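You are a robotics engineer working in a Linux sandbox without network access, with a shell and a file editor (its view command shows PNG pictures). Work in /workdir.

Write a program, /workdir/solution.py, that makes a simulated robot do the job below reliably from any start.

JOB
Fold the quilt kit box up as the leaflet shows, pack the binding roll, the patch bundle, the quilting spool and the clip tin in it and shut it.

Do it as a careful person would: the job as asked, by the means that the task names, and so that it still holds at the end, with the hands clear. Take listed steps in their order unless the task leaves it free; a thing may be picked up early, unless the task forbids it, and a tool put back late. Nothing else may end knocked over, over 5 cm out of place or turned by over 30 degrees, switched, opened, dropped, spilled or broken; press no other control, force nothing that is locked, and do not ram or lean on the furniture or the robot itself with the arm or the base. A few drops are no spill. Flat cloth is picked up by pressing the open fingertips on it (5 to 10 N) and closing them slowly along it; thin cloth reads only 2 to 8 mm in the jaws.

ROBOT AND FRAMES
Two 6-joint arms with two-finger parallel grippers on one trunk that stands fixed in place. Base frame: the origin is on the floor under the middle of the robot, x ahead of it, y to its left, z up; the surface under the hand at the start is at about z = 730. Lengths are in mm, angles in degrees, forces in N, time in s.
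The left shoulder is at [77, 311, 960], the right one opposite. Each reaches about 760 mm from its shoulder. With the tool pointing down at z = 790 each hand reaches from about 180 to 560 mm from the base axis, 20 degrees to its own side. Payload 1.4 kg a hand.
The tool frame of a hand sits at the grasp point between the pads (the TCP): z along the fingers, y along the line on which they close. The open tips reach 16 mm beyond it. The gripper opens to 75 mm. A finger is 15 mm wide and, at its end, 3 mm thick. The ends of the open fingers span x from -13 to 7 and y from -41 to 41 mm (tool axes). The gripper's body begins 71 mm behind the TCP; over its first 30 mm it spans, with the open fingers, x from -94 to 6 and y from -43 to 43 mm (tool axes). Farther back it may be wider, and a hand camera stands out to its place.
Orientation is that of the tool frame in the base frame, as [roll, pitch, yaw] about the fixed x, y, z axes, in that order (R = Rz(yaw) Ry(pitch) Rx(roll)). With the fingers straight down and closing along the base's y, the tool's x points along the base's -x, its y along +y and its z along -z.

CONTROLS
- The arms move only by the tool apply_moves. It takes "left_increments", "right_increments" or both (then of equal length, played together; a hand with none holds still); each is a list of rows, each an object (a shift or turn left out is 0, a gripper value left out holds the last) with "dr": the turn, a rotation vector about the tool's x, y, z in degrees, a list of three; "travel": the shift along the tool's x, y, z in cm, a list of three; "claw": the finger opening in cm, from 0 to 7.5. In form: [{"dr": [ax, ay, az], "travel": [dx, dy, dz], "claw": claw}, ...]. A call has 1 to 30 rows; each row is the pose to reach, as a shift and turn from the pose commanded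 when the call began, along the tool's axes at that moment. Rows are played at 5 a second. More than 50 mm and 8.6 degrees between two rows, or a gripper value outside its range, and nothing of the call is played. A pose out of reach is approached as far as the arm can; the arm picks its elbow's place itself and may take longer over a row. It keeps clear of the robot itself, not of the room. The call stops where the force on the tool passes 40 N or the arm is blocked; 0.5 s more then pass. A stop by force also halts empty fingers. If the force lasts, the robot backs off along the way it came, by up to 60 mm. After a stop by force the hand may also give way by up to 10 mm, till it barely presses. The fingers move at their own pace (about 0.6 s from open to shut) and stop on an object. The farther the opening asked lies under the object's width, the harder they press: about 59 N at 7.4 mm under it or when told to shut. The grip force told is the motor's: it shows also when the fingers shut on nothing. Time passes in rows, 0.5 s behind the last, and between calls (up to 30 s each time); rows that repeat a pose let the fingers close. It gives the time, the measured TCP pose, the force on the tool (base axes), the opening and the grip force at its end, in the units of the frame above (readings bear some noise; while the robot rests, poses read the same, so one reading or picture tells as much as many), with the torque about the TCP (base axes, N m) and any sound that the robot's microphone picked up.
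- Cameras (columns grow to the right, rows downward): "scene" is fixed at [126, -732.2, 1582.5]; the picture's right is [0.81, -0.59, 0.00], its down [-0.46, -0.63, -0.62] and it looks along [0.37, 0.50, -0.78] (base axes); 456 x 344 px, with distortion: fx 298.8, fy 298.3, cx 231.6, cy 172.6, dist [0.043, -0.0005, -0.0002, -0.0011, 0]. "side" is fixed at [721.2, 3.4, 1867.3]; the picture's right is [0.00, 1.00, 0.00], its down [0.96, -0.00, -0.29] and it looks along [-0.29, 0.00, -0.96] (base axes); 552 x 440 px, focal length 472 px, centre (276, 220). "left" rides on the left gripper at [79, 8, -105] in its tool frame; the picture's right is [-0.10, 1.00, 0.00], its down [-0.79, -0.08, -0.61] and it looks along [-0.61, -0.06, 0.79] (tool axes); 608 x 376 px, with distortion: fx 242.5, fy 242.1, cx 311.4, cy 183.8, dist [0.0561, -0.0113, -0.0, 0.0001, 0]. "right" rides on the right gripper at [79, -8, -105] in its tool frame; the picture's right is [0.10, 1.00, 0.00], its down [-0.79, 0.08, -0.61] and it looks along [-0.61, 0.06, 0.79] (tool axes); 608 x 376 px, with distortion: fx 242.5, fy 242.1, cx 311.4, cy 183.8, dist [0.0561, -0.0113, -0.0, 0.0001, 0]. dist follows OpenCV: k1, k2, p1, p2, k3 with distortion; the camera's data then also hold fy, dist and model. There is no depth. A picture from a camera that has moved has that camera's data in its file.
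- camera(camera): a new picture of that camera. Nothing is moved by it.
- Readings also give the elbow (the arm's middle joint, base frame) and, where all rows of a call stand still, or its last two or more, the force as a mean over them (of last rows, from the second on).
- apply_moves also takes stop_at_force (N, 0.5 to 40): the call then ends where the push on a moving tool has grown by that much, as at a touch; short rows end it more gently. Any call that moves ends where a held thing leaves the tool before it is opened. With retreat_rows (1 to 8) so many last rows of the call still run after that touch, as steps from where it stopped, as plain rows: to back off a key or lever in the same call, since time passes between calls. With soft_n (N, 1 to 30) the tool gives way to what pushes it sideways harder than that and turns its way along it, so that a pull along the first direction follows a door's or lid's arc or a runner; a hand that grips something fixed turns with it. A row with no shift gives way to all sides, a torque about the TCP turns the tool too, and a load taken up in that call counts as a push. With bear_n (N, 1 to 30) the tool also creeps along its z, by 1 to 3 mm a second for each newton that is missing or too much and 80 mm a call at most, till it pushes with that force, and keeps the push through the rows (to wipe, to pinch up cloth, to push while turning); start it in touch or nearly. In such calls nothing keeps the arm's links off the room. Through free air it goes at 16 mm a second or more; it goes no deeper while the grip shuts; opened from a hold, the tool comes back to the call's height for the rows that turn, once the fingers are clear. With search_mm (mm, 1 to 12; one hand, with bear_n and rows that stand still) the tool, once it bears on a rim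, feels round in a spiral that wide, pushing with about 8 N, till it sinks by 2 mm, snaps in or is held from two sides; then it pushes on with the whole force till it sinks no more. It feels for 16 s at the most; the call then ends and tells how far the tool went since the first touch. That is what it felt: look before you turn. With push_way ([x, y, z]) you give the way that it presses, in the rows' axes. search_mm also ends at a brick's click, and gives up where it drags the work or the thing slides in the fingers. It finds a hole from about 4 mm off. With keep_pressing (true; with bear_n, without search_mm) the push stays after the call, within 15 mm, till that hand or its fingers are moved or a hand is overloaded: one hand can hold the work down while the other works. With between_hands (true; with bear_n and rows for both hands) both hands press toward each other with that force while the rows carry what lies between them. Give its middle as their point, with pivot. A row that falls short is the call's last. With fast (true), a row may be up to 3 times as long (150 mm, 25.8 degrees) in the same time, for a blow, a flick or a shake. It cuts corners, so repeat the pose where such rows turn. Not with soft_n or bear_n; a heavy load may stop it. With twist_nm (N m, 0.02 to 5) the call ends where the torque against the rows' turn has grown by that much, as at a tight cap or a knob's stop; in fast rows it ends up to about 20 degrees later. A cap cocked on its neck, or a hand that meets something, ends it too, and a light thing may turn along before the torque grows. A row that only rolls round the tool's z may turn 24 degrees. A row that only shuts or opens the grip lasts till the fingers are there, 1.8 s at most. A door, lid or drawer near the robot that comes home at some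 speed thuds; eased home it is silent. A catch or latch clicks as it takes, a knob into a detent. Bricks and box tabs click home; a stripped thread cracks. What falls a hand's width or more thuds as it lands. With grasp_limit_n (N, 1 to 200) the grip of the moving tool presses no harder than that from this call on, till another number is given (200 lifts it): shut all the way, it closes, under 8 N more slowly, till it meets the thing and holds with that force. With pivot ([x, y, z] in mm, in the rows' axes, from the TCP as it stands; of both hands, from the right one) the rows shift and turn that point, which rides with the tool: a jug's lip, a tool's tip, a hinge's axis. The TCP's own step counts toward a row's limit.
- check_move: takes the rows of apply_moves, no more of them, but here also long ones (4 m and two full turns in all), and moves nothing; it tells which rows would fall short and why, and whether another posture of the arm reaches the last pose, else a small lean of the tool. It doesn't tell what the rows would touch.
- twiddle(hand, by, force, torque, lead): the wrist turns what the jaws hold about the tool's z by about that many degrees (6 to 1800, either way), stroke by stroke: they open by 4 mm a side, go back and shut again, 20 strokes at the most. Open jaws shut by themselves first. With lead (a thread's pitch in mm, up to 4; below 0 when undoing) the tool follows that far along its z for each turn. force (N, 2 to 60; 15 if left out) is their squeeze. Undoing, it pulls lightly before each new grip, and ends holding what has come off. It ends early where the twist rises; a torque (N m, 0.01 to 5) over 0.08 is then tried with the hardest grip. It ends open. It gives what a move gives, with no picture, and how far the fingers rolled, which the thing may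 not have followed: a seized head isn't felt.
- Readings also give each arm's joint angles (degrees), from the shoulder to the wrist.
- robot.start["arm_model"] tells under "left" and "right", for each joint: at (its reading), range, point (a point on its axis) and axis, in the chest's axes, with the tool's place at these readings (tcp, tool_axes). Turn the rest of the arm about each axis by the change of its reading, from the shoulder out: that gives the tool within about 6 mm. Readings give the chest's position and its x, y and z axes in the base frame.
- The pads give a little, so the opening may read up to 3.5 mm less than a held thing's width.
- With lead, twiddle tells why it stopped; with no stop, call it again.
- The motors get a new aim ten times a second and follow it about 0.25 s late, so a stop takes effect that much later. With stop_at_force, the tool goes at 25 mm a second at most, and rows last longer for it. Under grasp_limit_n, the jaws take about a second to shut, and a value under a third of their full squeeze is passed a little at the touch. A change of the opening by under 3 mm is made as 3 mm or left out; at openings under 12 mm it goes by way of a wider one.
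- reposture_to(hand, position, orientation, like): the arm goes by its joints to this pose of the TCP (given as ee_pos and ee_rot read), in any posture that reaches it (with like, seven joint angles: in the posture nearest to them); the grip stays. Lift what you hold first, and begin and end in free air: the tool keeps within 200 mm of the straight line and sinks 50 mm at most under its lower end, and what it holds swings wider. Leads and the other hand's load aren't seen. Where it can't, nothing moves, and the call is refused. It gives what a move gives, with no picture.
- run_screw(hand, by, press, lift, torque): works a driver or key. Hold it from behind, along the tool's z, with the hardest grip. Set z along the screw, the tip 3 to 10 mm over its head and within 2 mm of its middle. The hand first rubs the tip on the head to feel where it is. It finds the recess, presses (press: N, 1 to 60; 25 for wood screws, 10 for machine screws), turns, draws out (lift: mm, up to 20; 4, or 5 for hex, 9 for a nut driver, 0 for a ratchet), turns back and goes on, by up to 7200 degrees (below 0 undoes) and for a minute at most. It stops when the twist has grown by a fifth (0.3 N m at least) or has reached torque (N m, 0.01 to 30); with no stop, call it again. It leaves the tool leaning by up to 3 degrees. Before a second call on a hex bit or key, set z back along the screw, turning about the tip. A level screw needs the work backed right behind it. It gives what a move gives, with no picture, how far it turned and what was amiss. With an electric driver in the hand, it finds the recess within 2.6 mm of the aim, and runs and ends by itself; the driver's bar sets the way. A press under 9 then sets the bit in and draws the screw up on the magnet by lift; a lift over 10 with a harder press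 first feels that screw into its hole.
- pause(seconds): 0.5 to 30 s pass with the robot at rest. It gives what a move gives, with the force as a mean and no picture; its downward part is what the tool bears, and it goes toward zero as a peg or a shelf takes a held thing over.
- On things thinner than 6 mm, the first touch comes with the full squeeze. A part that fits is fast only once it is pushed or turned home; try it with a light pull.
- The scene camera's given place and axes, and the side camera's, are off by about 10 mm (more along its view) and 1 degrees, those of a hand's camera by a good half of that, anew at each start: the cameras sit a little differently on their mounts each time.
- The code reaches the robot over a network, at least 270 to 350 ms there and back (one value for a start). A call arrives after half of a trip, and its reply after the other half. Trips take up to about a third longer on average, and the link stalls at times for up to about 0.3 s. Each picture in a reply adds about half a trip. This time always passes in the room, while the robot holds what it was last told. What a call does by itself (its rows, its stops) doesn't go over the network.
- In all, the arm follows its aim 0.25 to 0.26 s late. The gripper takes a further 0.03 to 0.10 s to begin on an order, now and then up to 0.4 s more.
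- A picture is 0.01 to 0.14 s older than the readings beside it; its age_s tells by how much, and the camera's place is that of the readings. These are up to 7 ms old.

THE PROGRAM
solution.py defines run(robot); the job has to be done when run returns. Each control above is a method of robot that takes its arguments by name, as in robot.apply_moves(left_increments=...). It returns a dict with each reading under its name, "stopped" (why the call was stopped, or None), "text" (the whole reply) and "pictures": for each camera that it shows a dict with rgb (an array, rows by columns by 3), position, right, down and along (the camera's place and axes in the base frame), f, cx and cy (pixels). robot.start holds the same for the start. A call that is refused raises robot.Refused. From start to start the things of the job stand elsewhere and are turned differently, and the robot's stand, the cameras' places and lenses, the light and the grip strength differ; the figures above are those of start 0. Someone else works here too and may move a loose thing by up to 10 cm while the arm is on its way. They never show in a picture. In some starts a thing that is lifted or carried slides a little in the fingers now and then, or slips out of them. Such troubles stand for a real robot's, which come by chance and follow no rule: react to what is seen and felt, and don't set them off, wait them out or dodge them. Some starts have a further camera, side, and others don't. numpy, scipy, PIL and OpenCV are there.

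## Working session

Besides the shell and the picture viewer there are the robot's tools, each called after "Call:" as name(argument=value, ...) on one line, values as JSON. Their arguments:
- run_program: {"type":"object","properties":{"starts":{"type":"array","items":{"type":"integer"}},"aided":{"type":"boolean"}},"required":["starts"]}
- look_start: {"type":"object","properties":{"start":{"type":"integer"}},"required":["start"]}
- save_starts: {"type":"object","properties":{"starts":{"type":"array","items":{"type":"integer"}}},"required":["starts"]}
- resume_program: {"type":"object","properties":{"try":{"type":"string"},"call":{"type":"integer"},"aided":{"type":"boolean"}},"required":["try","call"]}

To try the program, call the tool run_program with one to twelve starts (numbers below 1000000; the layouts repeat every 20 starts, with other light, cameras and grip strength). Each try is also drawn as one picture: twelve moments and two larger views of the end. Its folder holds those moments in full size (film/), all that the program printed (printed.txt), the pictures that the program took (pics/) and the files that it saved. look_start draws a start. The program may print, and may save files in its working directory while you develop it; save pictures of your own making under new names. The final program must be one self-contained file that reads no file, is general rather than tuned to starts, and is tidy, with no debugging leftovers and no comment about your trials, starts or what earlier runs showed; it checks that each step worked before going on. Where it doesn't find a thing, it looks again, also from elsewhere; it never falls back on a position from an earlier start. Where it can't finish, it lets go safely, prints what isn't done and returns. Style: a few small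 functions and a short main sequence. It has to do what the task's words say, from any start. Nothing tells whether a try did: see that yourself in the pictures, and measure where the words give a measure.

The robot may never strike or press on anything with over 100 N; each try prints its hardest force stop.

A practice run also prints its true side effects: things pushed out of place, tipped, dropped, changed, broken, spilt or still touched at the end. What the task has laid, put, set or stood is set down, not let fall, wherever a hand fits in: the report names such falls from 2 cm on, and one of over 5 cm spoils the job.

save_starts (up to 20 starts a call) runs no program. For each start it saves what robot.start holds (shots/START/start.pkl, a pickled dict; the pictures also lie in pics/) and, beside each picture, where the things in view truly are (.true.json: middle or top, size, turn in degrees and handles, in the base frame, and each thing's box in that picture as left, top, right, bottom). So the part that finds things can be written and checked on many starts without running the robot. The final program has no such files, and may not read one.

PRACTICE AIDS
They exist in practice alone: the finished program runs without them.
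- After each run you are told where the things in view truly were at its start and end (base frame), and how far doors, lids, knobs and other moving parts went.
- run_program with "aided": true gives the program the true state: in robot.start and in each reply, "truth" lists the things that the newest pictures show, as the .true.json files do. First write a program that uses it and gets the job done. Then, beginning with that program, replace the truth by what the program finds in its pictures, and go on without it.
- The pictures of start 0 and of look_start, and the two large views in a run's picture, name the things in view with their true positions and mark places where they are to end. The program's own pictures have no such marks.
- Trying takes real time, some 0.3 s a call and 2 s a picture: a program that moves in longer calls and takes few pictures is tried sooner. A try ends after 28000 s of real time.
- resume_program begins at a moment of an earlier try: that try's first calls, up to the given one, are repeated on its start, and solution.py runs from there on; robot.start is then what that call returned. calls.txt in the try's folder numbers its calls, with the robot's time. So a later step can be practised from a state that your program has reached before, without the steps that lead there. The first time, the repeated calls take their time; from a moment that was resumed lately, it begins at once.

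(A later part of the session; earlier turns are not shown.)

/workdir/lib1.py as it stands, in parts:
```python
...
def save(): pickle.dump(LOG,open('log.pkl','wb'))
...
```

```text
truly, at the end (base frame, mm): quilt kit box middle [371.0, -114.0, 731.0], turned 178.0 degrees; binding roll middle [334.0, -145.0, 748.0], turned 2.0 degrees; quilt kit box inside top [371.0, -115.0, 733.0], turned 178.0 degrees; patch bundle middle [408.0, -88.0, 744.0], turned 88.0 degrees; quilting spool middle [409.0, -159.0, 750.0], turned 129.0 degrees; clip tin middle [330.0, -87.0, 742.0], turned -2.0 degrees; quilt kit box lid middle [371.0, -120.0, 780.0], turned to 93.0 degrees (shut 90.0, open 0.0); quilt kit box back wall middle [368.0, -198.0, 757.0], turned to 88.0 degrees (shut 90.0, open 0.0); quilt kit box right back ear middle [303.0, -190.0, 757.0], turned to 93.2 degrees (shut 90.0, open 0.0); quilt kit box left back ear middle [434.0, -195.0, 756.0], turned to 93.6 degrees (shut 90.0, open 0.0); quilt kit box left lid wing middle [460.0, -120.0, 761.0], turned to 89.9 degrees (shut 90.0, open 0.0); quilt kit box right lid wing middle [282.0, -114.0, 761.0], turned to 89.7 degrees (shut 90.0, open 0.0); quilt kit box left side middle [464.0, -117.0, 757.0], turned to 90.4 degrees (shut 90.0, open 0.0); quilt kit box right side middle [277.0, -110.0, 757.0], turned to 89.4 degrees (shut 90.0, open 0.0); quilt kit box wall top middle [374.0, -33.0, 782.0], turned to 83.0 degrees (shut 90.0, open 0.0); quilt kit box lid flap middle [374.0, -41.0, 758.0], turned to 86.8 degrees (shut 90.0, open 0.0)
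truly, parts that move: quilt kit box right front ear turns from 90 (shut) to 0 (open) degrees: -0 at the start, -33.3 to 168.4 on the way, 89.6 at the end; quilt kit box right side turns from 90 (shut) to 0 (open) degrees: 0 at the start, 0 to 149.3 on the way, 89.4 at the end; quilt kit box front wall turns from 90 (shut) to 0 (open) degrees: -0 at the start, -0.1 to 90.6 on the way, 89.5 at the end; quilt kit box right back ear turns from 90 (shut) to 0 (open) degrees: 0 at the start, -33.8 to 172 on the way, 93.2 at the end; quilt kit box wall top turns from 90 (shut) to 0 (open) degrees: -0 at the start, -0.3 to 89.6 on the way, 83 at the end; quilt kit box inner wall turns from 90 (shut) to 0 (open) degrees: -0 at the start, -0 to 128.4 on the way, 96.1 at the end; quilt kit box back wall turns from 90 (shut) to 0 (open) degrees: -0 at the start, -0.1 to 90.6 on the way, 88 at the end; quilt kit box right lid wing turns from 90 (shut) to 0 (open) degrees: 0 at the start, 0 to 151.1 on the way, 89.7 at the end
The box is folded, packed and shut.

start 6131: the program ran to its end; ended at 1521 s after 771 calls; force stops 0; side effects: none; picture: runs/137_start6131/film.png
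truly, at the start (base frame, mm): quilt kit box middle [354.0, -296.0, 731.0], turned -174.0 degrees; binding roll middle [389.0, 32.0, 753.0], turned 100.0 degrees; quilt kit box inside top [354.0, -298.0, 733.0], turned -174.0 degrees; patch bundle middle [256.0, 74.0, 749.0], turned 104.0 degrees; quilting spool middle [350.0, 99.0, 755.0], turned 100.0 degrees; clip tin middle [290.0, 9.0, 747.0], turned 97.0 degrees; parts board middle [323.0, 53.0, 734.0], turned 100.0 degrees; quilt kit box back wall middle [365.0, -405.0, 731.0], turned to -0.0 degrees (shut 90.0, open 0.0); quilt kit box front wall middle [342.0, -187.0, 731.0], turned to -0.0 degrees (shut 90.0, open 0.0); quilt kit box left side middle [472.0, -284.0, 731.0], turned to 0.0 degrees (shut 90.0, open 0.0); quilt kit box right side middle [235.0, -308.0, 731.0], turned to 0.0 degrees (shut 90.0, open 0.0); quilt kit box wall top middle [340.0, -159.0, 731.0], turned to -0.0 degrees (shut 90.0, open 0.0); quilt kit box left back ear middle [482.0, -392.0, 731.0], turned to 0.0 degrees (shut 90.0, open 0.0); quilt kit box left front ear middle [460.0, -174.0, 731.0], turned to -0.0 degrees (shut 90.0, open 0.0); quilt kit box right back ear middle [247.0, -416.0, 731.0], turned to 0.0 degrees (shut 90.0, open 0.0); quilt kit box inner wall middle [337.0, -131.0, 731.0], turned to -0.0 degrees (shut 90.0, open 0.0)
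truly, at the end (base frame, mm): quilt kit box middle [366.0, -138.0, 731.0], turned 178.0 degrees; binding roll middle [326.0, -173.0, 748.0], turned 61.0 degrees; quilt kit box inside top [366.0, -140.0, 733.0], turned 178.0 degrees; patch bundle middle [407.0, -113.0, 744.0], turned 88.0 degrees; quilting spool middle [403.0, -178.0, 750.0], turned 70.0 degrees; clip tin middle [329.0, -107.0, 742.0], turned -2.0 degrees; quilt kit box lid middle [366.0, -145.0, 780.0], turned to 93.4 degrees (shut 90.0, open 0.0); quilt kit box back wall middle [363.0, -223.0, 757.0], turned to 87.7 degrees (shut 90.0, open 0.0); quilt kit box left back ear middle [429.0, -221.0, 757.0], turned to 90.6 degrees (shut 90.0, open 0.0); quilt kit box right back ear middle [297.0, -216.0, 757.0], turned to 90.6 degrees (shut 90.0, open 0.0); quilt kit box left lid wing middle [455.0, -145.0, 761.0], turned to 89.8 degrees (shut 90.0, open 0.0); quilt kit box right lid wing middle [277.0, -139.0, 761.0], turned to 89.3 degrees (shut 90.0, open 0.0); quilt kit box left side middle [460.0, -142.0, 757.0], turned to 89.5 degrees (shut 90.0, open 0.0); quilt kit box right side middle [272.0, -135.0, 757.0], turned to 89.6 degrees (shut 90.0, open 0.0); quilt kit box wall top middle [369.0, -57.0, 782.0], turned to 82.6 degrees (shut 90.0, open 0.0); quilt kit box lid flap middle [369.0, -65.0, 758.0], turned to 86.4 degrees (shut 90.0, open 0.0)
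truly, parts that move: quilt kit box back wall turns from 90 (shut) to 0 (open) degrees: -0 at the start, -0.2 to 90.6 on the way, 87.7 at the end; quilt kit box front wall turns from 90 (shut) to 0 (open) degrees: -0 at the start, -0.2 to 90.6 on the way, 89.5 at the end; quilt kit box left side turns from 90 (shut) to 0 (open) degrees: 0 at the start, 0 to 151.6 on the way, 89.5 at the end; quilt kit box right side turns from 90 (shut) to 0 (open) degrees: 0 at the start, 0 to 149.8 on the way, 89.6 at the end; quilt kit box wall top turns from 90 (shut) to 0 (open) degrees: -0 at the start, -0.3 to 90.1 on the way, 82.6 at the end; quilt kit box left back ear turns from 90 (shut) to 0 (open) degrees: 0 at the start, -43.2 to 172 on the way, 90.6 at the end; quilt kit box left front ear turns from 90 (shut) to 0 (open) degrees: -0 at the start, -42.7 to 171.1 on the way, 89.6 at the end; quilt kit box right back ear turns from 90 (shut) to 0 (open) degrees: 0 at the start, -35.9 to 172 on the way, 90.6 at the end
The box is folded, packed and shut.

start 6156: the program ran to its end; ended at 1495 s after 751 calls; force stops 0; side effects: none; picture: runs/137_start6156/film.png
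truly, at the start (base frame, mm): quilt kit box middle [431.0, -170.0, 731.0], turned 176.0 degrees; binding roll middle [299.0, 189.0, 753.0], turned -90.0 degrees; quilt kit box inside top [431.0, -172.0, 733.0], turned 176.0 degrees; patch bundle middle [423.0, 125.0, 749.0], turned -86.0 degrees; quilting spool middle [326.0, 117.0, 755.0], turned -90.0 degrees; clip tin middle [401.0, 195.0, 747.0], turned -93.0 degrees; parts board middle [361.0, 157.0, 734.0], turned -90.0 degrees; quilt kit box right side middle [313.0, -161.0, 731.0], turned to 0.0 degrees (shut 90.0, open 0.0); quilt kit box right front ear middle [321.0, -52.0, 731.0], turned to -0.0 degrees (shut 90.0, open 0.0); quilt kit box front wall middle [439.0, -61.0, 731.0], turned to -0.0 degrees (shut 90.0, open 0.0); quilt kit box wall top middle [441.0, -33.0, 731.0], turned to -0.0 degrees (shut 90.0, open 0.0); quilt kit box right back ear middle [305.0, -270.0, 731.0], turned to 0.0 degrees (shut 90.0, open 0.0); quilt kit box inner wall middle [444.0, -5.0, 731.0], turned to -0.0 degrees (shut 90.0, open 0.0); quilt kit box back wall middle [423.0, -279.0, 731.0], turned to -0.0 degrees (shut 90.0, open 0.0); quilt kit box left side middle [550.0, -179.0, 731.0], turned to 0.0 degrees (shut 90.0, open 0.0); quilt kit box left front ear middle [558.0, -69.0, 731.0], turned to -0.0 degrees (shut 90.0, open 0.0)
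truly, at the end (base frame, mm): quilt kit box middle [362.0, -116.0, 731.0], turned 179.0 degrees; binding roll middle [320.0, -156.0, 748.0], turned -125.0 degrees; quilt kit box inside top [362.0, -118.0, 733.0], turned 179.0 degrees; patch bundle middle [399.0, -91.0, 744.0], turned -91.0 degrees; quilting spool middle [397.0, -158.0, 750.0], turned -121.0 degrees; clip tin middle [325.0, -97.0, 742.0], turned 179.0 degrees; quilt kit box lid middle [362.0, -123.0, 781.0], turned to 92.9 degrees (shut 90.0, open 0.0); quilt kit box back wall middle [361.0, -201.0, 757.0], turned to 87.6 degrees (shut 90.0, open 0.0); quilt kit box right back ear middle [296.0, -195.0, 756.0], turned to 90.8 degrees (shut 90.0, open 0.0); quilt kit box left back ear middle [426.0, -197.0, 756.0], turned to 90.9 degrees (shut 90.0, open 0.0); quilt kit box right lid wing middle [273.0, -118.0, 761.0], turned to 89.6 degrees (shut 90.0, open 0.0); quilt kit box left lid wing middle [451.0, -121.0, 761.0], turned to 89.7 degrees (shut 90.0, open 0.0); quilt kit box right side middle [269.0, -114.0, 757.0], turned to 90.2 degrees (shut 90.0, open 0.0); quilt kit box left side middle [455.0, -117.0, 757.0], turned to 90.6 degrees (shut 90.0, open 0.0); quilt kit box wall top middle [364.0, -35.0, 782.0], turned to 85.3 degrees (shut 90.0, open 0.0); quilt kit box lid flap middle [364.0, -43.0, 759.0], turned to 86.8 degrees (shut 90.0, open 0.0)
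truly, parts that move: quilt kit box right side turns from 90 (shut) to 0 (open) degrees: 0 at the start, 0 to 149.4 on the way, 90.2 at the end; quilt kit box right front ear turns from 90 (shut) to 0 (open) degrees: -0 at the start, -33.6 to 167.9 on the way, 89.6 at the end; quilt kit box front wall turns from 90 (shut) to 0 (open) degrees: -0 at the start, -0.1 to 90.6 on the way, 89.4 at the end; quilt kit box wall top turns from 90 (shut) to 0 (open) degrees: -0 at the start, -0.2 to 89.7 on the way, 85.3 at the end; quilt kit box right back ear turns from 90 (shut) to 0 (open) degrees: 0 at the start, -34.1 to 172 on the way, 90.8 at the end; quilt kit box inner wall turns from 90 (shut) to 0 (open) degrees: -0 at the start, -0 to 127.7 on the way, 93.9 at the end; quilt kit box back wall turns from 90 (shut) to 0 (open) degrees: -0 at the start, -0.4 to 90.6 on the way, 87.6 at the end; quilt kit box left side turns from 90 (shut) to 0 (open) degrees: 0 at the start, 0 to 151.5 on the way, 90.6 at the end
The box is folded, packed and shut.

start 6179: the program ran to its end; ended at 1458 s after 748 calls; force stops 1, the hardest at 40 N; side effects: none; picture: runs/137_start6179/film.png
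truly, at the start (base frame, mm): quilt kit box middle [471.0, -255.0, 731.0], turned -169.0 degrees; binding roll middle [512.0, 194.0, 753.0], turned -118.0 degrees; quilt kit box inside top [472.0, -257.0, 733.0], turned -169.0 degrees; patch bundle middle [592.0, 79.0, 749.0], turned -114.0 degrees; quilting spool middle [503.0, 117.0, 755.0], turned -118.0 degrees; clip tin middle [605.0, 152.0, 747.0], turned -121.0 degrees; quilt kit box right front ear middle [334.0, -170.0, 731.0], turned to -0.0 degrees (shut 90.0, open 0.0); quilt kit box right side middle [355.0, -278.0, 731.0], turned to 0.0 degrees (shut 90.0, open 0.0); quilt kit box wall top middle [445.0, -120.0, 731.0], turned to -0.0 degrees (shut 90.0, open 0.0); quilt kit box front wall middle [450.0, -148.0, 731.0], turned to -0.0 degrees (shut 90.0, open 0.0); quilt kit box inner wall middle [440.0, -93.0, 731.0], turned to -0.0 degrees (shut 90.0, open 0.0); quilt kit box right back ear middle [376.0, -385.0, 731.0], turned to 0.0 degrees (shut 90.0, open 0.0); quilt kit box left front ear middle [567.0, -124.0, 731.0], turned to -0.0 degrees (shut 90.0, open 0.0); quilt kit box back wall middle [492.0, -362.0, 731.0], turned to -0.0 degrees (shut 90.0, open 0.0); quilt kit box left side middle [588.0, -232.0, 731.0], turned to 0.0 degrees (shut 90.0, open 0.0); quilt kit box right lid wing middle [407.0, -488.0, 731.0], turned to 0.0 degrees (shut 90.0, open 0.0)
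truly, at the end (base frame, mm): quilt kit box middle [366.0, -119.0, 731.0], turned 177.0 degrees; binding roll middle [326.0, -155.0, 748.0], turned -151.0 degrees; quilt kit box inside top [365.0, -121.0, 733.0], turned 177.0 degrees; patch bundle middle [404.0, -96.0, 744.0], turned 179.0 degrees; quilting spool middle [398.0, -157.0, 750.0], turned -126.0 degrees; clip tin middle [328.0, -85.0, 742.0], turned 178.0 degrees; quilt kit box lid middle [365.0, -126.0, 780.0], turned to 93.5 degrees (shut 90.0, open 0.0); quilt kit box back wall middle [362.0, -204.0, 757.0], turned to 87.7 degrees (shut 90.0, open 0.0); quilt kit box right back ear middle [296.0, -196.0, 757.0], turned to 90.7 degrees (shut 90.0, open 0.0); quilt kit box left back ear middle [427.0, -202.0, 756.0], turned to 91.1 degrees (shut 90.0, open 0.0); quilt kit box right lid wing middle [276.0, -119.0, 760.0], turned to 89.6 degrees (shut 90.0, open 0.0); quilt kit box left lid wing middle [455.0, -127.0, 760.0], turned to 89.2 degrees (shut 90.0, open 0.0); quilt kit box right side middle [272.0, -115.0, 757.0], turned to 89.6 degrees (shut 90.0, open 0.0); quilt kit box left side middle [459.0, -123.0, 757.0], turned to 90.9 degrees (shut 90.0, open 0.0); quilt kit box wall top middle [369.0, -38.0, 782.0], turned to 84.0 degrees (shut 90.0, open 0.0); quilt kit box lid flap middle [369.0, -46.0, 758.0], turned to 86.3 degrees (shut 90.0, open 0.0)
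truly, parts that move: quilt kit box right front ear turns from 90 (shut) to 0 (open) degrees: -0 at the start, -35.2 to 168.9 on the way, 89.6 at the end; quilt kit box right side turns from 90 (shut) to 0 (open) degrees: 0 at the start, 0 to 149.8 on the way, 89.6 at the end; quilt kit box wall top turns from 90 (shut) to 0 (open) degrees: -0 at the start, -0.2 to 89.9 on the way, 84 at the end; quilt kit box front wall turns from 90 (shut) to 0 (open) degrees: -0 at the start, -0.1 to 90.6 on the way, 89.5 at the end; quilt kit box inner wall turns from 90 (shut) to 0 (open) degrees: -0 at the start, -0 to 127.9 on the way, 95.1 at the end; quilt kit box right back ear turns from 90 (shut) to 0 (open) degrees: 0 at the start, -35.7 to 172 on the way, 90.7 at the end; quilt kit box left front ear turns from 90 (shut) to 0 (open) degrees: -0 at the start, -42.1 to 167.9 on the way, 89.6 at the end; quilt kit box back wall turns from 90 (shut) to 0 (open) degrees: -0 at the start, -0.5 to 90.6 on the way, 87.7 at the end
The box is folded, packed and shut.

start 6186: the program ran to its end; ended at 1487 s after 738 calls; force stops 0; side effects: none; picture: runs/137_start6186/film.png
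truly, at the start (base frame, mm): quilt kit box middle [449.0, -127.0, 731.0], turned 148.0 degrees; binding roll middle [439.0, 269.0, 753.0], turned 160.0 degrees; quilt kit box inside top [448.0, -129.0, 733.0], turned 148.0 degrees; patch bundle middle [336.0, 175.0, 749.0], turned 164.0 degrees; quilting spool middle [362.0, 269.0, 755.0], turned 160.0 degrees; clip tin middle [409.0, 171.0, 747.0], turned 157.0 degrees; parts board middle [387.0, 222.0, 734.0], turned 160.0 degrees; quilt kit box right back ear middle [291.0, -156.0, 731.0], turned to 0.0 degrees (shut 90.0, open 0.0); quilt kit box right side middle [348.0, -64.0, 731.0], turned to 0.0 degrees (shut 90.0, open 0.0); quilt kit box back wall middle [390.0, -220.0, 731.0], turned to -0.0 degrees (shut 90.0, open 0.0); quilt kit box right lid wing middle [241.0, -252.0, 731.0], turned to 0.0 degrees (shut 90.0, open 0.0); quilt kit box right front ear middle [407.0, 29.0, 731.0], turned to -0.0 degrees (shut 90.0, open 0.0); quilt kit box lid middle [335.0, -308.0, 731.0], turned to 0.0 degrees (shut 90.0, open 0.0); quilt kit box front wall middle [507.0, -35.0, 731.0], turned to -0.0 degrees (shut 90.0, open 0.0); quilt kit box wall top middle [522.0, -11.0, 731.0], turned to -0.0 degrees (shut 90.0, open 0.0); quilt kit box left back ear middle [491.0, -283.0, 731.0], turned to 0.0 degrees (shut 90.0, open 0.0)
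truly, at the end (base frame, mm): quilt kit box middle [387.0, -116.0, 731.0], turned 177.0 degrees; binding roll middle [349.0, -154.0, 748.0], turned 124.0 degrees; quilt kit box inside top [387.0, -118.0, 733.0], turned 177.0 degrees; patch bundle middle [422.0, -92.0, 744.0], turned 177.0 degrees; quilting spool middle [405.0, -156.0, 750.0], turned 121.0 degrees; clip tin middle [353.0, -93.0, 742.0], turned 177.0 degrees; quilt kit box lid middle [387.0, -124.0, 782.0], turned to 92.4 degrees (shut 90.0, open 0.0); quilt kit box back wall middle [383.0, -202.0, 757.0], turned to 87.5 degrees (shut 90.0, open 0.0); quilt kit box right back ear middle [317.0, -194.0, 757.0], turned to 89.9 degrees (shut 90.0, open 0.0); quilt kit box left back ear middle [449.0, -201.0, 757.0], turned to 89.8 degrees (shut 90.0, open 0.0); quilt kit box right lid wing middle [298.0, -116.0, 762.0], turned to 90.0 degrees (shut 90.0, open 0.0); quilt kit box left lid wing middle [476.0, -125.0, 762.0], turned to 89.5 degrees (shut 90.0, open 0.0); quilt kit box right side middle [294.0, -112.0, 757.0], turned to 89.5 degrees (shut 90.0, open 0.0); quilt kit box left side middle [481.0, -121.0, 757.0], turned to 89.4 degrees (shut 90.0, open 0.0); quilt kit box wall top middle [391.0, -36.0, 782.0], turned to 83.7 degrees (shut 90.0, open 0.0); quilt kit box lid flap middle [391.0, -44.0, 761.0], turned to 87.2 degrees (shut 90.0, open 0.0)
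truly, parts that move: quilt kit box right back ear turns from 90 (shut) to 0 (open) degrees: 0 at the start, -32.3 to 172 on the way, 89.9 at the end; quilt kit box right side turns from 90 (shut) to 0 (open) degrees: 0 at the start, 0 to 149 on the way, 89.5 at the end; quilt kit box back wall turns from 90 (shut) to 0 (open) degrees: -0 at the start, -0.8 to 90.6 on the way, 87.5 at the end; quilt kit box right lid wing turns from 90 (shut) to 0 (open) degrees: 0 at the start, 0 to 151.1 on the way, 90 at the end; quilt kit box right front ear turns from 90 (shut) to 0 (open) degrees: -0 at the start, -31.8 to 168.2 on the way, 89.6 at the end; quilt kit box lid turns from 90 (shut) to 0 (open) degrees: 0 at the start, -0.7 to 92.4 on the way, 92.4 at the end; quilt kit box front wall turns from 90 (shut) to 0 (open) degrees: -0 at the start, -0.1 to 90.6 on the way, 89.5 at the end; quilt kit box wall top turns from 90 (shut) to 0 (open) degrees: -0 at the start, -0.3 to 89.8 on the way, 83.7 at the end
The box is folded, packed and shut.
```

```bash
cd /workdir && sed -n 1,330p solution.py
```

```text
"""Folds the quilt kit box up, packs the four things in it and shuts it.

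Lengths are in mm, angles in degrees and forces in N.
"""
import re
from contextlib import suppress

import cv2
import numpy as np
from scipy.linalg import block_diag
from scipy.optimize import least_squares
from scipy.spatial.transform import Rotation

# ---- The arms ----

A = np.array
X, Y, Z = np.eye(3)
TABLE = 730.0
TIP = A([0, 0, 17.0])  # the fingers' ends, from the TCP
WRIST = A([44, 0, 166.3])  # the TCP, from the wrist
DOWN = np.diag([-1.0, 1, -1])
SIGN = {'right': 1, 'left': -1}
LOW = A([-148, -88, 2, -88, 2, -118.0])
HIGH = A([173, 118, 175, 88, 178, 118.0])
STIFF = A([1.4, 1.4, 1.4, 0.22, 0.2, 0.2])  # N m for each degree that a motor trails its command
FLEX = A([0, 0, 0.11, 0.44, 0.44, 0.44])  # degrees of sag for each N m, which the readings don't show


def sin(a):
    return np.sin(np.radians(a))


def cos(a):
    return np.cos(np.radians(a))


def atan(y, x):
    return np.degrees(np.arctan2(y, x))


def norm(v):
    return np.linalg.norm(v, axis=-1)


def rot(v):
    """Rotation matrix of a rotation vector in degrees."""
    return cv2.Rodrigues(np.radians(A(v, float)))[0]


def unrot(R):
    return np.degrees(Rotation.from_matrix(R).as_rotvec())


def heading(a):
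    return A([cos(a), sin(a), 0])


def tool(yaw, tilt=0, toward=None):
    """Tool pointing down and turned by yaw, its tip then swung by tilt toward a heading."""
    toward = yaw if toward is None else toward
    return rot(-tilt * heading(toward + 90)) @ rot(yaw * Z) @ DOWN


def between(R0, R1, k):
    """Tool axes part of the way from R0 to R1, turning so that the wrist never passes its back side."""
    parts = []
    for R in (R0, R1):
        tilt = np.cross(-Z, R[:, 2])
        tilt *= atan(norm(tilt), -R[2, 2]) / max(norm(tilt), 1e-9)
        parts.append(np.r_[tilt, atan(*(rot(-tilt) @ R @ DOWN)[1::-1, 0])])
    v = parts[0] + (parts[1] - parts[0]) * k
    return rot(v[:3]) @ rot(v[3] * Z) @ DOWN


def shoulder(side):
    return A([60, -300.0 * SIGN[side], 960])


def chain(side, q):
    """Joint origins, joint axes, TCP and tool axes of an arm."""
    s, base = SIGN[side], shoulder(side)
    R = rot(s * q[0] * Z)
    p1 = base + 20 * R[:, 0]
    p2 = p1 + R @ rot(q[1] * Y) @ [0, 0, 264]
    p3 = p2 + R @ rot((q[1] + q[2]) * Y) @ [-60, 0, 245]
    R4 = R @ rot((q[1] + q[2] + q[3]) * Y)
    wrist = p3 + 74 * R4[:, 2]
    T = R4 @ rot(s * (q[4] - 90) * X) @ rot(s * q[5] * Z)
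    axes = A([s * Z, R[:, 1], R[:, 1], R[:, 1], s * R4[:, 0], s * T[:, 2]])
    return A([base, p1, p2, p3, wrist, wrist]), axes, wrist + T @ WRIST, T


def forward(side, q):
    return chain(side, q)[2:]


def inverse(side, p, T):
    """Joint angles for a TCP pose, and the least room left to full stretch or a joint's end."""
    s, w = SIGN[side], p - T @ WRIST - shoulder(side)
    a = atan(w[1], w[0])
    M = rot(-a * Z) @ T
    pitch = atan(M[0, 2], M[2, 2]) % 360
    r, h = np.hypot(w[0], w[1]) - 20 - 74 * sin(pitch), w[2] - 74 * cos(pitch)
    d, upper, fore = np.hypot(r, h), 264, np.hypot(60, 245)
    bend = np.degrees(np.arccos(np.clip((d * d - upper ** 2 - fore ** 2) / (2 * upper * fore), -1, 1)))
    q2 = atan(r, h) - atan(fore * sin(bend), upper + fore * cos(bend))
    q3 = bend + atan(60, 245)
    q5 = 90 - s * np.degrees(np.arcsin(np.clip(M[1, 2], -1, 1)))
    q = A([s * a, q2, q3, pitch - q2 - q3, q5, s * atan(M[1, 0], M[1, 1])])
    return q, min(upper + fore - d, (q - LOW).min(), (HIGH - q).min())


def gravity(side, q):
    """Torques that the arm's own weight puts on its joints."""
    points, axes, _, T = chain(side, q)
    masses = ((1, 1.5, points[1:3].mean(0)), (2, 1.0, points[2:4].mean(0)), (3, 0.8, points[4]),
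              (5, 0.8, points[4] + T @ [10, 0, 70]))
    return sum(-9.8e-3 * kg * np.cross(axes, at - points)[:, 2] * (np.arange(6) <= link) for link, kg, at in masses)


def drag(side, q):
    """How far friction lets each joint trail its command: rising (row 0) and falling (row 1)."""
    g2, g3 = abs(gravity(side, q)[1:3])
    return A([[0.3, 0.3 + 0.09 * g2, 0.1 + 0.15 * g3, 0.7, 0.8, 0.75],
              [0.3, 0.45 + 0.11 * g2, 0.15 + 0.2 * g3, 0.8, 0.8, 0.75]])


class Arm:
    """One arm, commanded by its joints so that friction, sag under a push and its errors are allowed for.

    The errors: six joint offsets, the shift and lean of its foot, the shift and turn of its camera.
    """

    def __init__(self, robot, side):
        self.robot, self.side, self.other = robot, side, None
        self.error, self.gain, self.clicks = np.zeros(17), np.ones((2, 6)), 0
        self.read(robot.start)
        self.halt(self.q)
        self.restart()

    def read(self, reply):
        """Take in a reply. The joint readings are refined by the finer reading of the pose."""
        side = self.side
        self.reply, self.opening = reply, reply[side + '_opening']
        self.squeeze = reply[side + '_gripper_force']
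        self.clicks += str(reply.get('heard')).count('click')
        q = np.delete(A(reply[side + '_joint angles']), 2)
        points, axes, p, R = chain(side, q)
        seen = Rotation.from_euler('xyz', reply[side + '_ee_rot'], degrees=True).as_matrix()
        J = np.r_[np.radians(np.cross(axes, p - points)).T, axes.T, np.eye(6)]
        error = np.r_[reply[side + '_ee_pos'] - p, unrot(seen @ R.T), np.zeros(6)]
        self.q = q + np.linalg.lstsq(J, error, rcond=None)[0]

    def halt(self, cmd):
        """Forget the last move: the arm stands under this command, without a load."""
        self.cmd, self.goal, self.lead, self.push = cmd, self.q, np.zeros(6), np.zeros(3)

    def restart(self):
        """Make the place where the arm stands its commanded one."""
        q, (p, R) = self.q, forward(self.side, self.q)
        angles = Rotation.from_matrix(R).as_euler('xyz', degrees=True)
        with suppress(self.robot.Refused):
            self.read(self.robot.reposture_to(hand=self.side, position=p.tolist(), orientation=angles.tolist(),
                                              like=np.insert(q, 2, 0).tolist()))
            self.halt(q)

    def place(self, q, at, error):
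        p, R = forward(self.side, q + error[:6] + FLEX * gravity(self.side, q))
        foot, lean = shoulder(self.side), rot([*error[9:11], 0])
        return foot + error[6:9] + lean @ (p + R @ at - foot), lean @ R

    def pose(self, at=TIP, error=None):
        """Where a point of the tool is, and the tool's axes."""
        return self.place(self.q - 0.07 * (self.cmd - self.q), at, self.error if error is None else error)

    def aim(self, at=TIP):
        """Where a point of the tool was last sent, and the tool's axes."""
        return self.place(self.goal, at, self.error)

    def solve(self, p, R, at=TIP):
        """Joint readings that bring a point of the tool to a place, and the room left to the joints' ends."""
        foot, lean = shoulder(self.side), rot([*self.error[9:11], 0])
        q = inverse(self.side, foot + (p - R @ at - foot - self.error[6:9]) @ lean, lean.T @ R)
        return q[0] - self.error[:6] - FLEX * gravity(self.side, q[0]), q[1]

    def lag(self, q, lead):
        """How far the joints trail when they move in the directions of lead."""
        d = drag(self.side, q) * self.gain
        return lead * np.where(lead > 0, d[0], d[1])

    def learn(self, moved):
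        """Update the friction of the joints that have just moved through free air."""
        d = drag(self.side, self.q)
        for j in np.flatnonzero(moved):
            k = int(self.lead[j] < 0)
            seen = (self.cmd[j] - self.q[j]) * np.sign(self.lead[j]) / d[k, j]
            self.gain[k, j] += 0.5 * (np.clip(seen, 0.4, 1.8) - self.gain[k, j])

    def increments(self, rows):
        """Rows of joint commands and openings, in the form that the robot takes."""
        (p0, R0), steps = forward(self.side, self.cmd), []
        for cmd, claw in rows:
            p, R = forward(self.side, cmd)
            steps.append({'dr': unrot(R0.T @ R).tolist(), 'travel': (R0.T @ (p - p0) / 10).tolist()})
            if claw is not None:
                steps[-1]['claw'] = float(np.clip(claw, 0, 75)) / 10
        return {self.side + '_increments': steps}

    def short_steps(self, rows):
        """The rows, with more between them where a step would be too long."""
        steps, last = [], self.cmd
        for cmd, claw in rows:
            (p0, R0), (p1, R1) = forward(self.side, last), forward(self.side, cmd)
            n = int(max(norm(p1 - p0) / 46, norm(unrot(R0.T @ R1)) / 7.8, abs(cmd - last).max() / 14)) + 1
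            steps += [(last + (cmd - last) * (i + 1) / n, claw) for i in range(n)]
            last = cmd
        return steps

    def play(self, cmds, claws, **options):
        """Play joint commands, one or more rows each. False if the robot cut them short."""
        rows = self.short_steps(zip(cmds, claws))
        while rows:
            self.read(self.robot.apply_moves(**self.increments(rows[:30]), **options))
            stop = re.search(r'stopped in row (\d+)', self.reply['text'])
            short = re.search(r'out of reach.*?row (\d+):.*?short by ([\d.]+) mm and ([\d.]+)', self.reply['text'])
            if stop and self.other:
                self.other.carry_on(self.reply)
            if stop and 'held thing' in self.reply['text']:
                self.cmd = self.q
                rows = self.short_steps(rows[int(stop[1]) - 1:])
            elif self.reply['stopped']:
                self.halt(self.q)
                return False
            elif short:
                before, after = ([self.cmd] + [cmd for cmd, _ in rows])[int(short[1]) - 1:][:2]
                (p0, R0), (p, R) = forward(self.side, before), forward(self.side, after)
                left = (float(short[2]) + 3 * float(short[3])) / (norm(p - p0) + 3 * norm(unrot(R0.T @ R)) + 0.01)
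                self.halt(after + (before - after) * min(left, 1))
                return False
            else:
                self.cmd, rows = rows[:30][-1][0], rows[30:]
        return True

    def carry_on(self, reply):
        """A stop of the other arm eases this one, too. Take its load up again."""
        cmd = self.cmd
        self.read({**reply, 'heard': None})
        self.cmd = self.q
        if norm(self.push) > 2:
            self.play([*np.linspace(self.q, cmd, 7)[1:], cmd], [None] * 7)

    def plan(self, stops, at, claw=None, step=30, turn=6):
        """Joint commands and openings that lead a point of the tool through stops (place, axes, force, opening).

        A stop may leave out the force. With an opening, the fingers follow it and 'at' is a function of it.
        """
        width = self.opening
        point = at if callable(at) else lambda w: at
        (p0, R0), f0 = self.aim(point(width)), self.push
        run, cmds, claws = np.zeros(6), [], []
        for p1, R1, *rest in stops:
            f1 = rest[0] + np.zeros(3) if rest else np.zeros(3)
            w1 = rest[1] if len(rest) > 1 else width
            swing = 2 * norm(unrot(R0.T @ between(R0, R1, 0.5)))
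            n = int(max(norm(p1 - p0) / step, swing / turn, norm(f1 - f0) / 4, abs(w1 - width) / 8) - 0.01) + 1
            for k in np.arange(1, n + 1) / n:
                p, w = p0 + (p1 - p0) * k, width + (w1 - width) * k
                q = self.solve(p, between(R0, R1, k), point(w))[0]
                points, axes = chain(self.side, q + self.error[:6])[:2]
                torque = np.cross(axes, p - points) @ (f0 + (f1 - f0) * k) / 1000
                d = q - self.goal
                run = np.where(run * d > 0, run + d, d)
                self.lead, self.goal = np.clip(self.lead + d / 0.15, -1, 1), q
                cmds.append(np.clip(q + 0.93 * self.lag(q, self.lead) + torque / STIFF, LOW + 0.5, HIGH - 0.5))
                claws.append(w if len(rest) > 1 else claw)
            p0, R0, f0, width = p1, R1, f1, w1
        self.push = f0
        return cmds, claws, run

    def move(self, *stops, at=TIP, claw=None, step=30, turn=6, hold=1, free=False, **options):
        """Lead a point of the tool through stops (see plan); free says that it touches nothing. False if cut short."""
        (cmds, claws, run), start = self.plan(stops, at, claw, step, turn), self.q
        done = self.play(cmds + cmds[-1:] * hold, claws + claws[-1:] * hold, **options)
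        if done and free:
            self.learn((abs(run) > 0.6) & (abs(self.q - start) > 0.2) & (abs(self.lead) > 0.9))
        return done

    def feel(self, at, most):
        """Take what a point of the tool has fallen short by as a change of the load on it. Gives that way."""
        at = at(self.opening) if callable(at) else at
        here = self.pose(at)[0]
        points, axes = chain(self.side, self.q + self.error[:6])[:2]
        J, short = np.cross(axes, here - points), self.aim(at)[0] - here
        push = self.push + 0.7 * np.linalg.solve(np.radians(J.T) @ (J / STIFF[:, None]) / 1000 + 0.3 * np.eye(3), short)
        self.push = push * min(1, most / max(norm(push), 1))
        return short

    def bear(self, p, R, *opening, at=TIP, most=12, more=0, **options):
        """Go to a stop against a load."""
        self.move((p, R, self.push + more, *opening), at=at, **options)
        return self.feel(at, most)

    def settle(self, within=1.0):
        """In free air, work off what friction has left of the last move."""
        for _ in range(3):
            (p, R), (p1, R1) = self.pose(), self.aim()
            if norm(p - p1) < within and norm(unrot(R.T @ R1)) < within:
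                return
            error, start = self.goal - self.q, self.q
            way, off = np.sign(error), abs(error) > [0.05, 0.06, 0.06, 0.12, 0.15, 0.3]
            lag = abs(self.lag(self.goal, way))
            lead = np.maximum(0.8 * lag, np.minimum((self.cmd - self.q) * way, 1.5 * lag) - 0.25 * abs(error))
            cmd, self.lead = np.where(off, self.goal + way * lead, self.cmd), np.where(off, way, self.lead)
            self.play([(self.cmd + cmd) / 2, cmd, cmd], [None] * 3)
            self.learn(off & ((self.q - start) * way > 0.12))

    def reaches(self, *stops, at=TIP):
        """Whether the robot lets a point of the tool go through these stops."""
        rows = [(self.solve(p, R, at)[0], None) for p, R in stops]
        return 'would fall short' not in self.robot.check_move(**self.increments(rows))['text']

    def grip(self, width, force=200):
        self.play([self.cmd] * 2, [width] * 2, grasp_limit_n=float(force))

    def wait(self, seconds):
        self.read(self.robot.pause(seconds=seconds))

    def picture(self):
        return Picture(self.robot.camera(camera=self.side)['pictures'][self.side], *forward(self.side, self.q))
```

```bash
cd /workdir && cat > t.py <<'E'
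import glob
from PIL import Image, ImageDraw
ds = sorted(glob.glob('runs/137_*'))
M = Image.new('RGB', (1500, 600))
for i, d in enumerate(ds):
    p = sorted(glob.glob(d + '/pics/*right.png'), key=lambda s: int(s.split('/')[-1].split('_')[0]))[-1]
    im = Image.open(p).crop((210, 10, 440, 240)).resize((300, 300), Image.LANCZOS)
    ImageDraw.Draw(im).text((4, 4), d[-4:], fill=(255, 255, 0))
    M.paste(im, (300 * (i % 5), 300 * (i // 5)))
M.save('m.png')
E
python3 t.py; for d in runs/137_*; do echo $d $(cat $d/printed.txt); done; ls runs/137_start6179; grep -n -i "stop" runs/137_start6179/calls.txt runs/136_start5006/calls.txt runs/136_start5020/calls.txt runs/136_start5133/calls.txt runs/136_start5175/calls.txt | cut -c1-260 | head -30; head -5 runs/137_start6179/calls.txt | cut -c1-200; cmp solution.py final_136.py && echo same; grep -n -i "truth\|open(\|state(\|mark(" solution.py
```

```text
runs/137_start6001 The box is folded, packed and shut.
runs/137_start6022 The box is folded, packed and shut.
runs/137_start6044 The box is folded, packed and shut.
runs/137_start6065 The box is folded, packed and shut.
runs/137_start6088 The box is folded, packed and shut.
runs/137_start6110 The box is folded, packed and shut.
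runs/137_start6131 The box is folded, packed and shut.
runs/137_start6156 The box is folded, packed and shut.
runs/137_start6179 The box is folded, packed and shut.
runs/137_start6186 The box is folded, packed and shut.
calls.txt
film
film.png
pics
printed.txt
solution.py
1 0.9 s reposture_to
2 1.9 s reposture_to
3 3.9 s apply_moves
4 5.0 s reposture_to
5 8.1 s apply_moves
same
```

View /workdir/m.png

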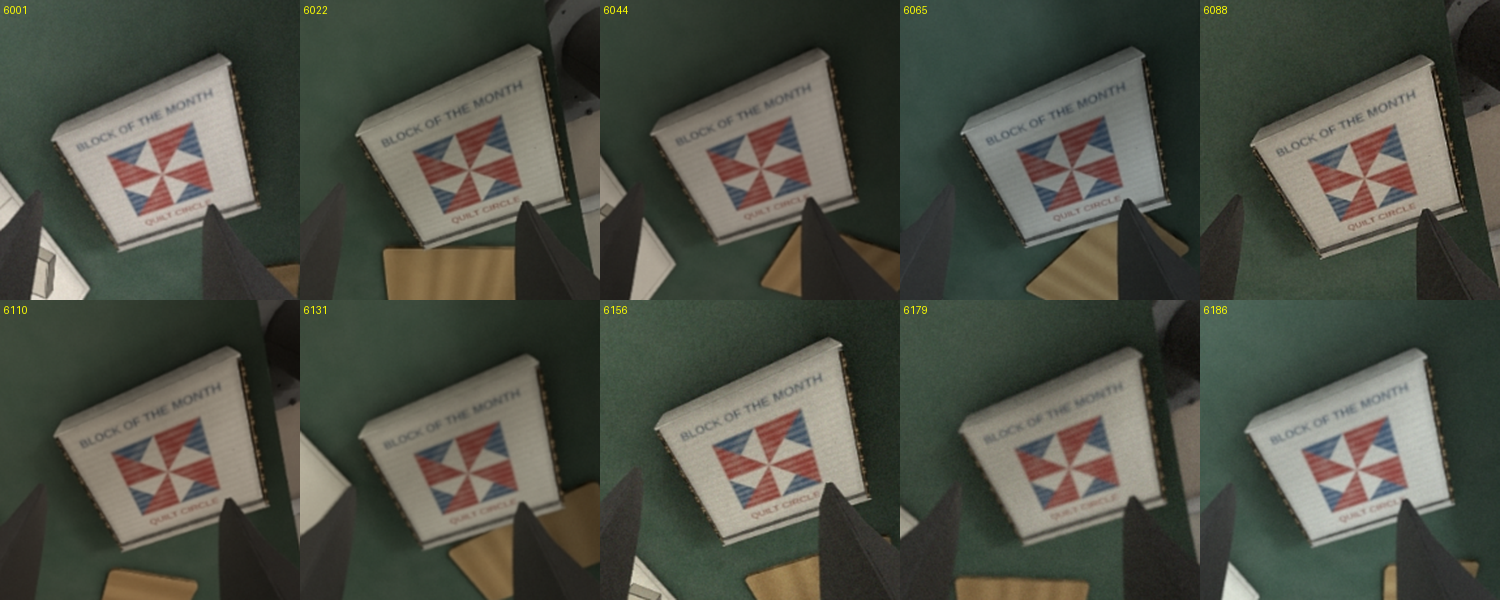

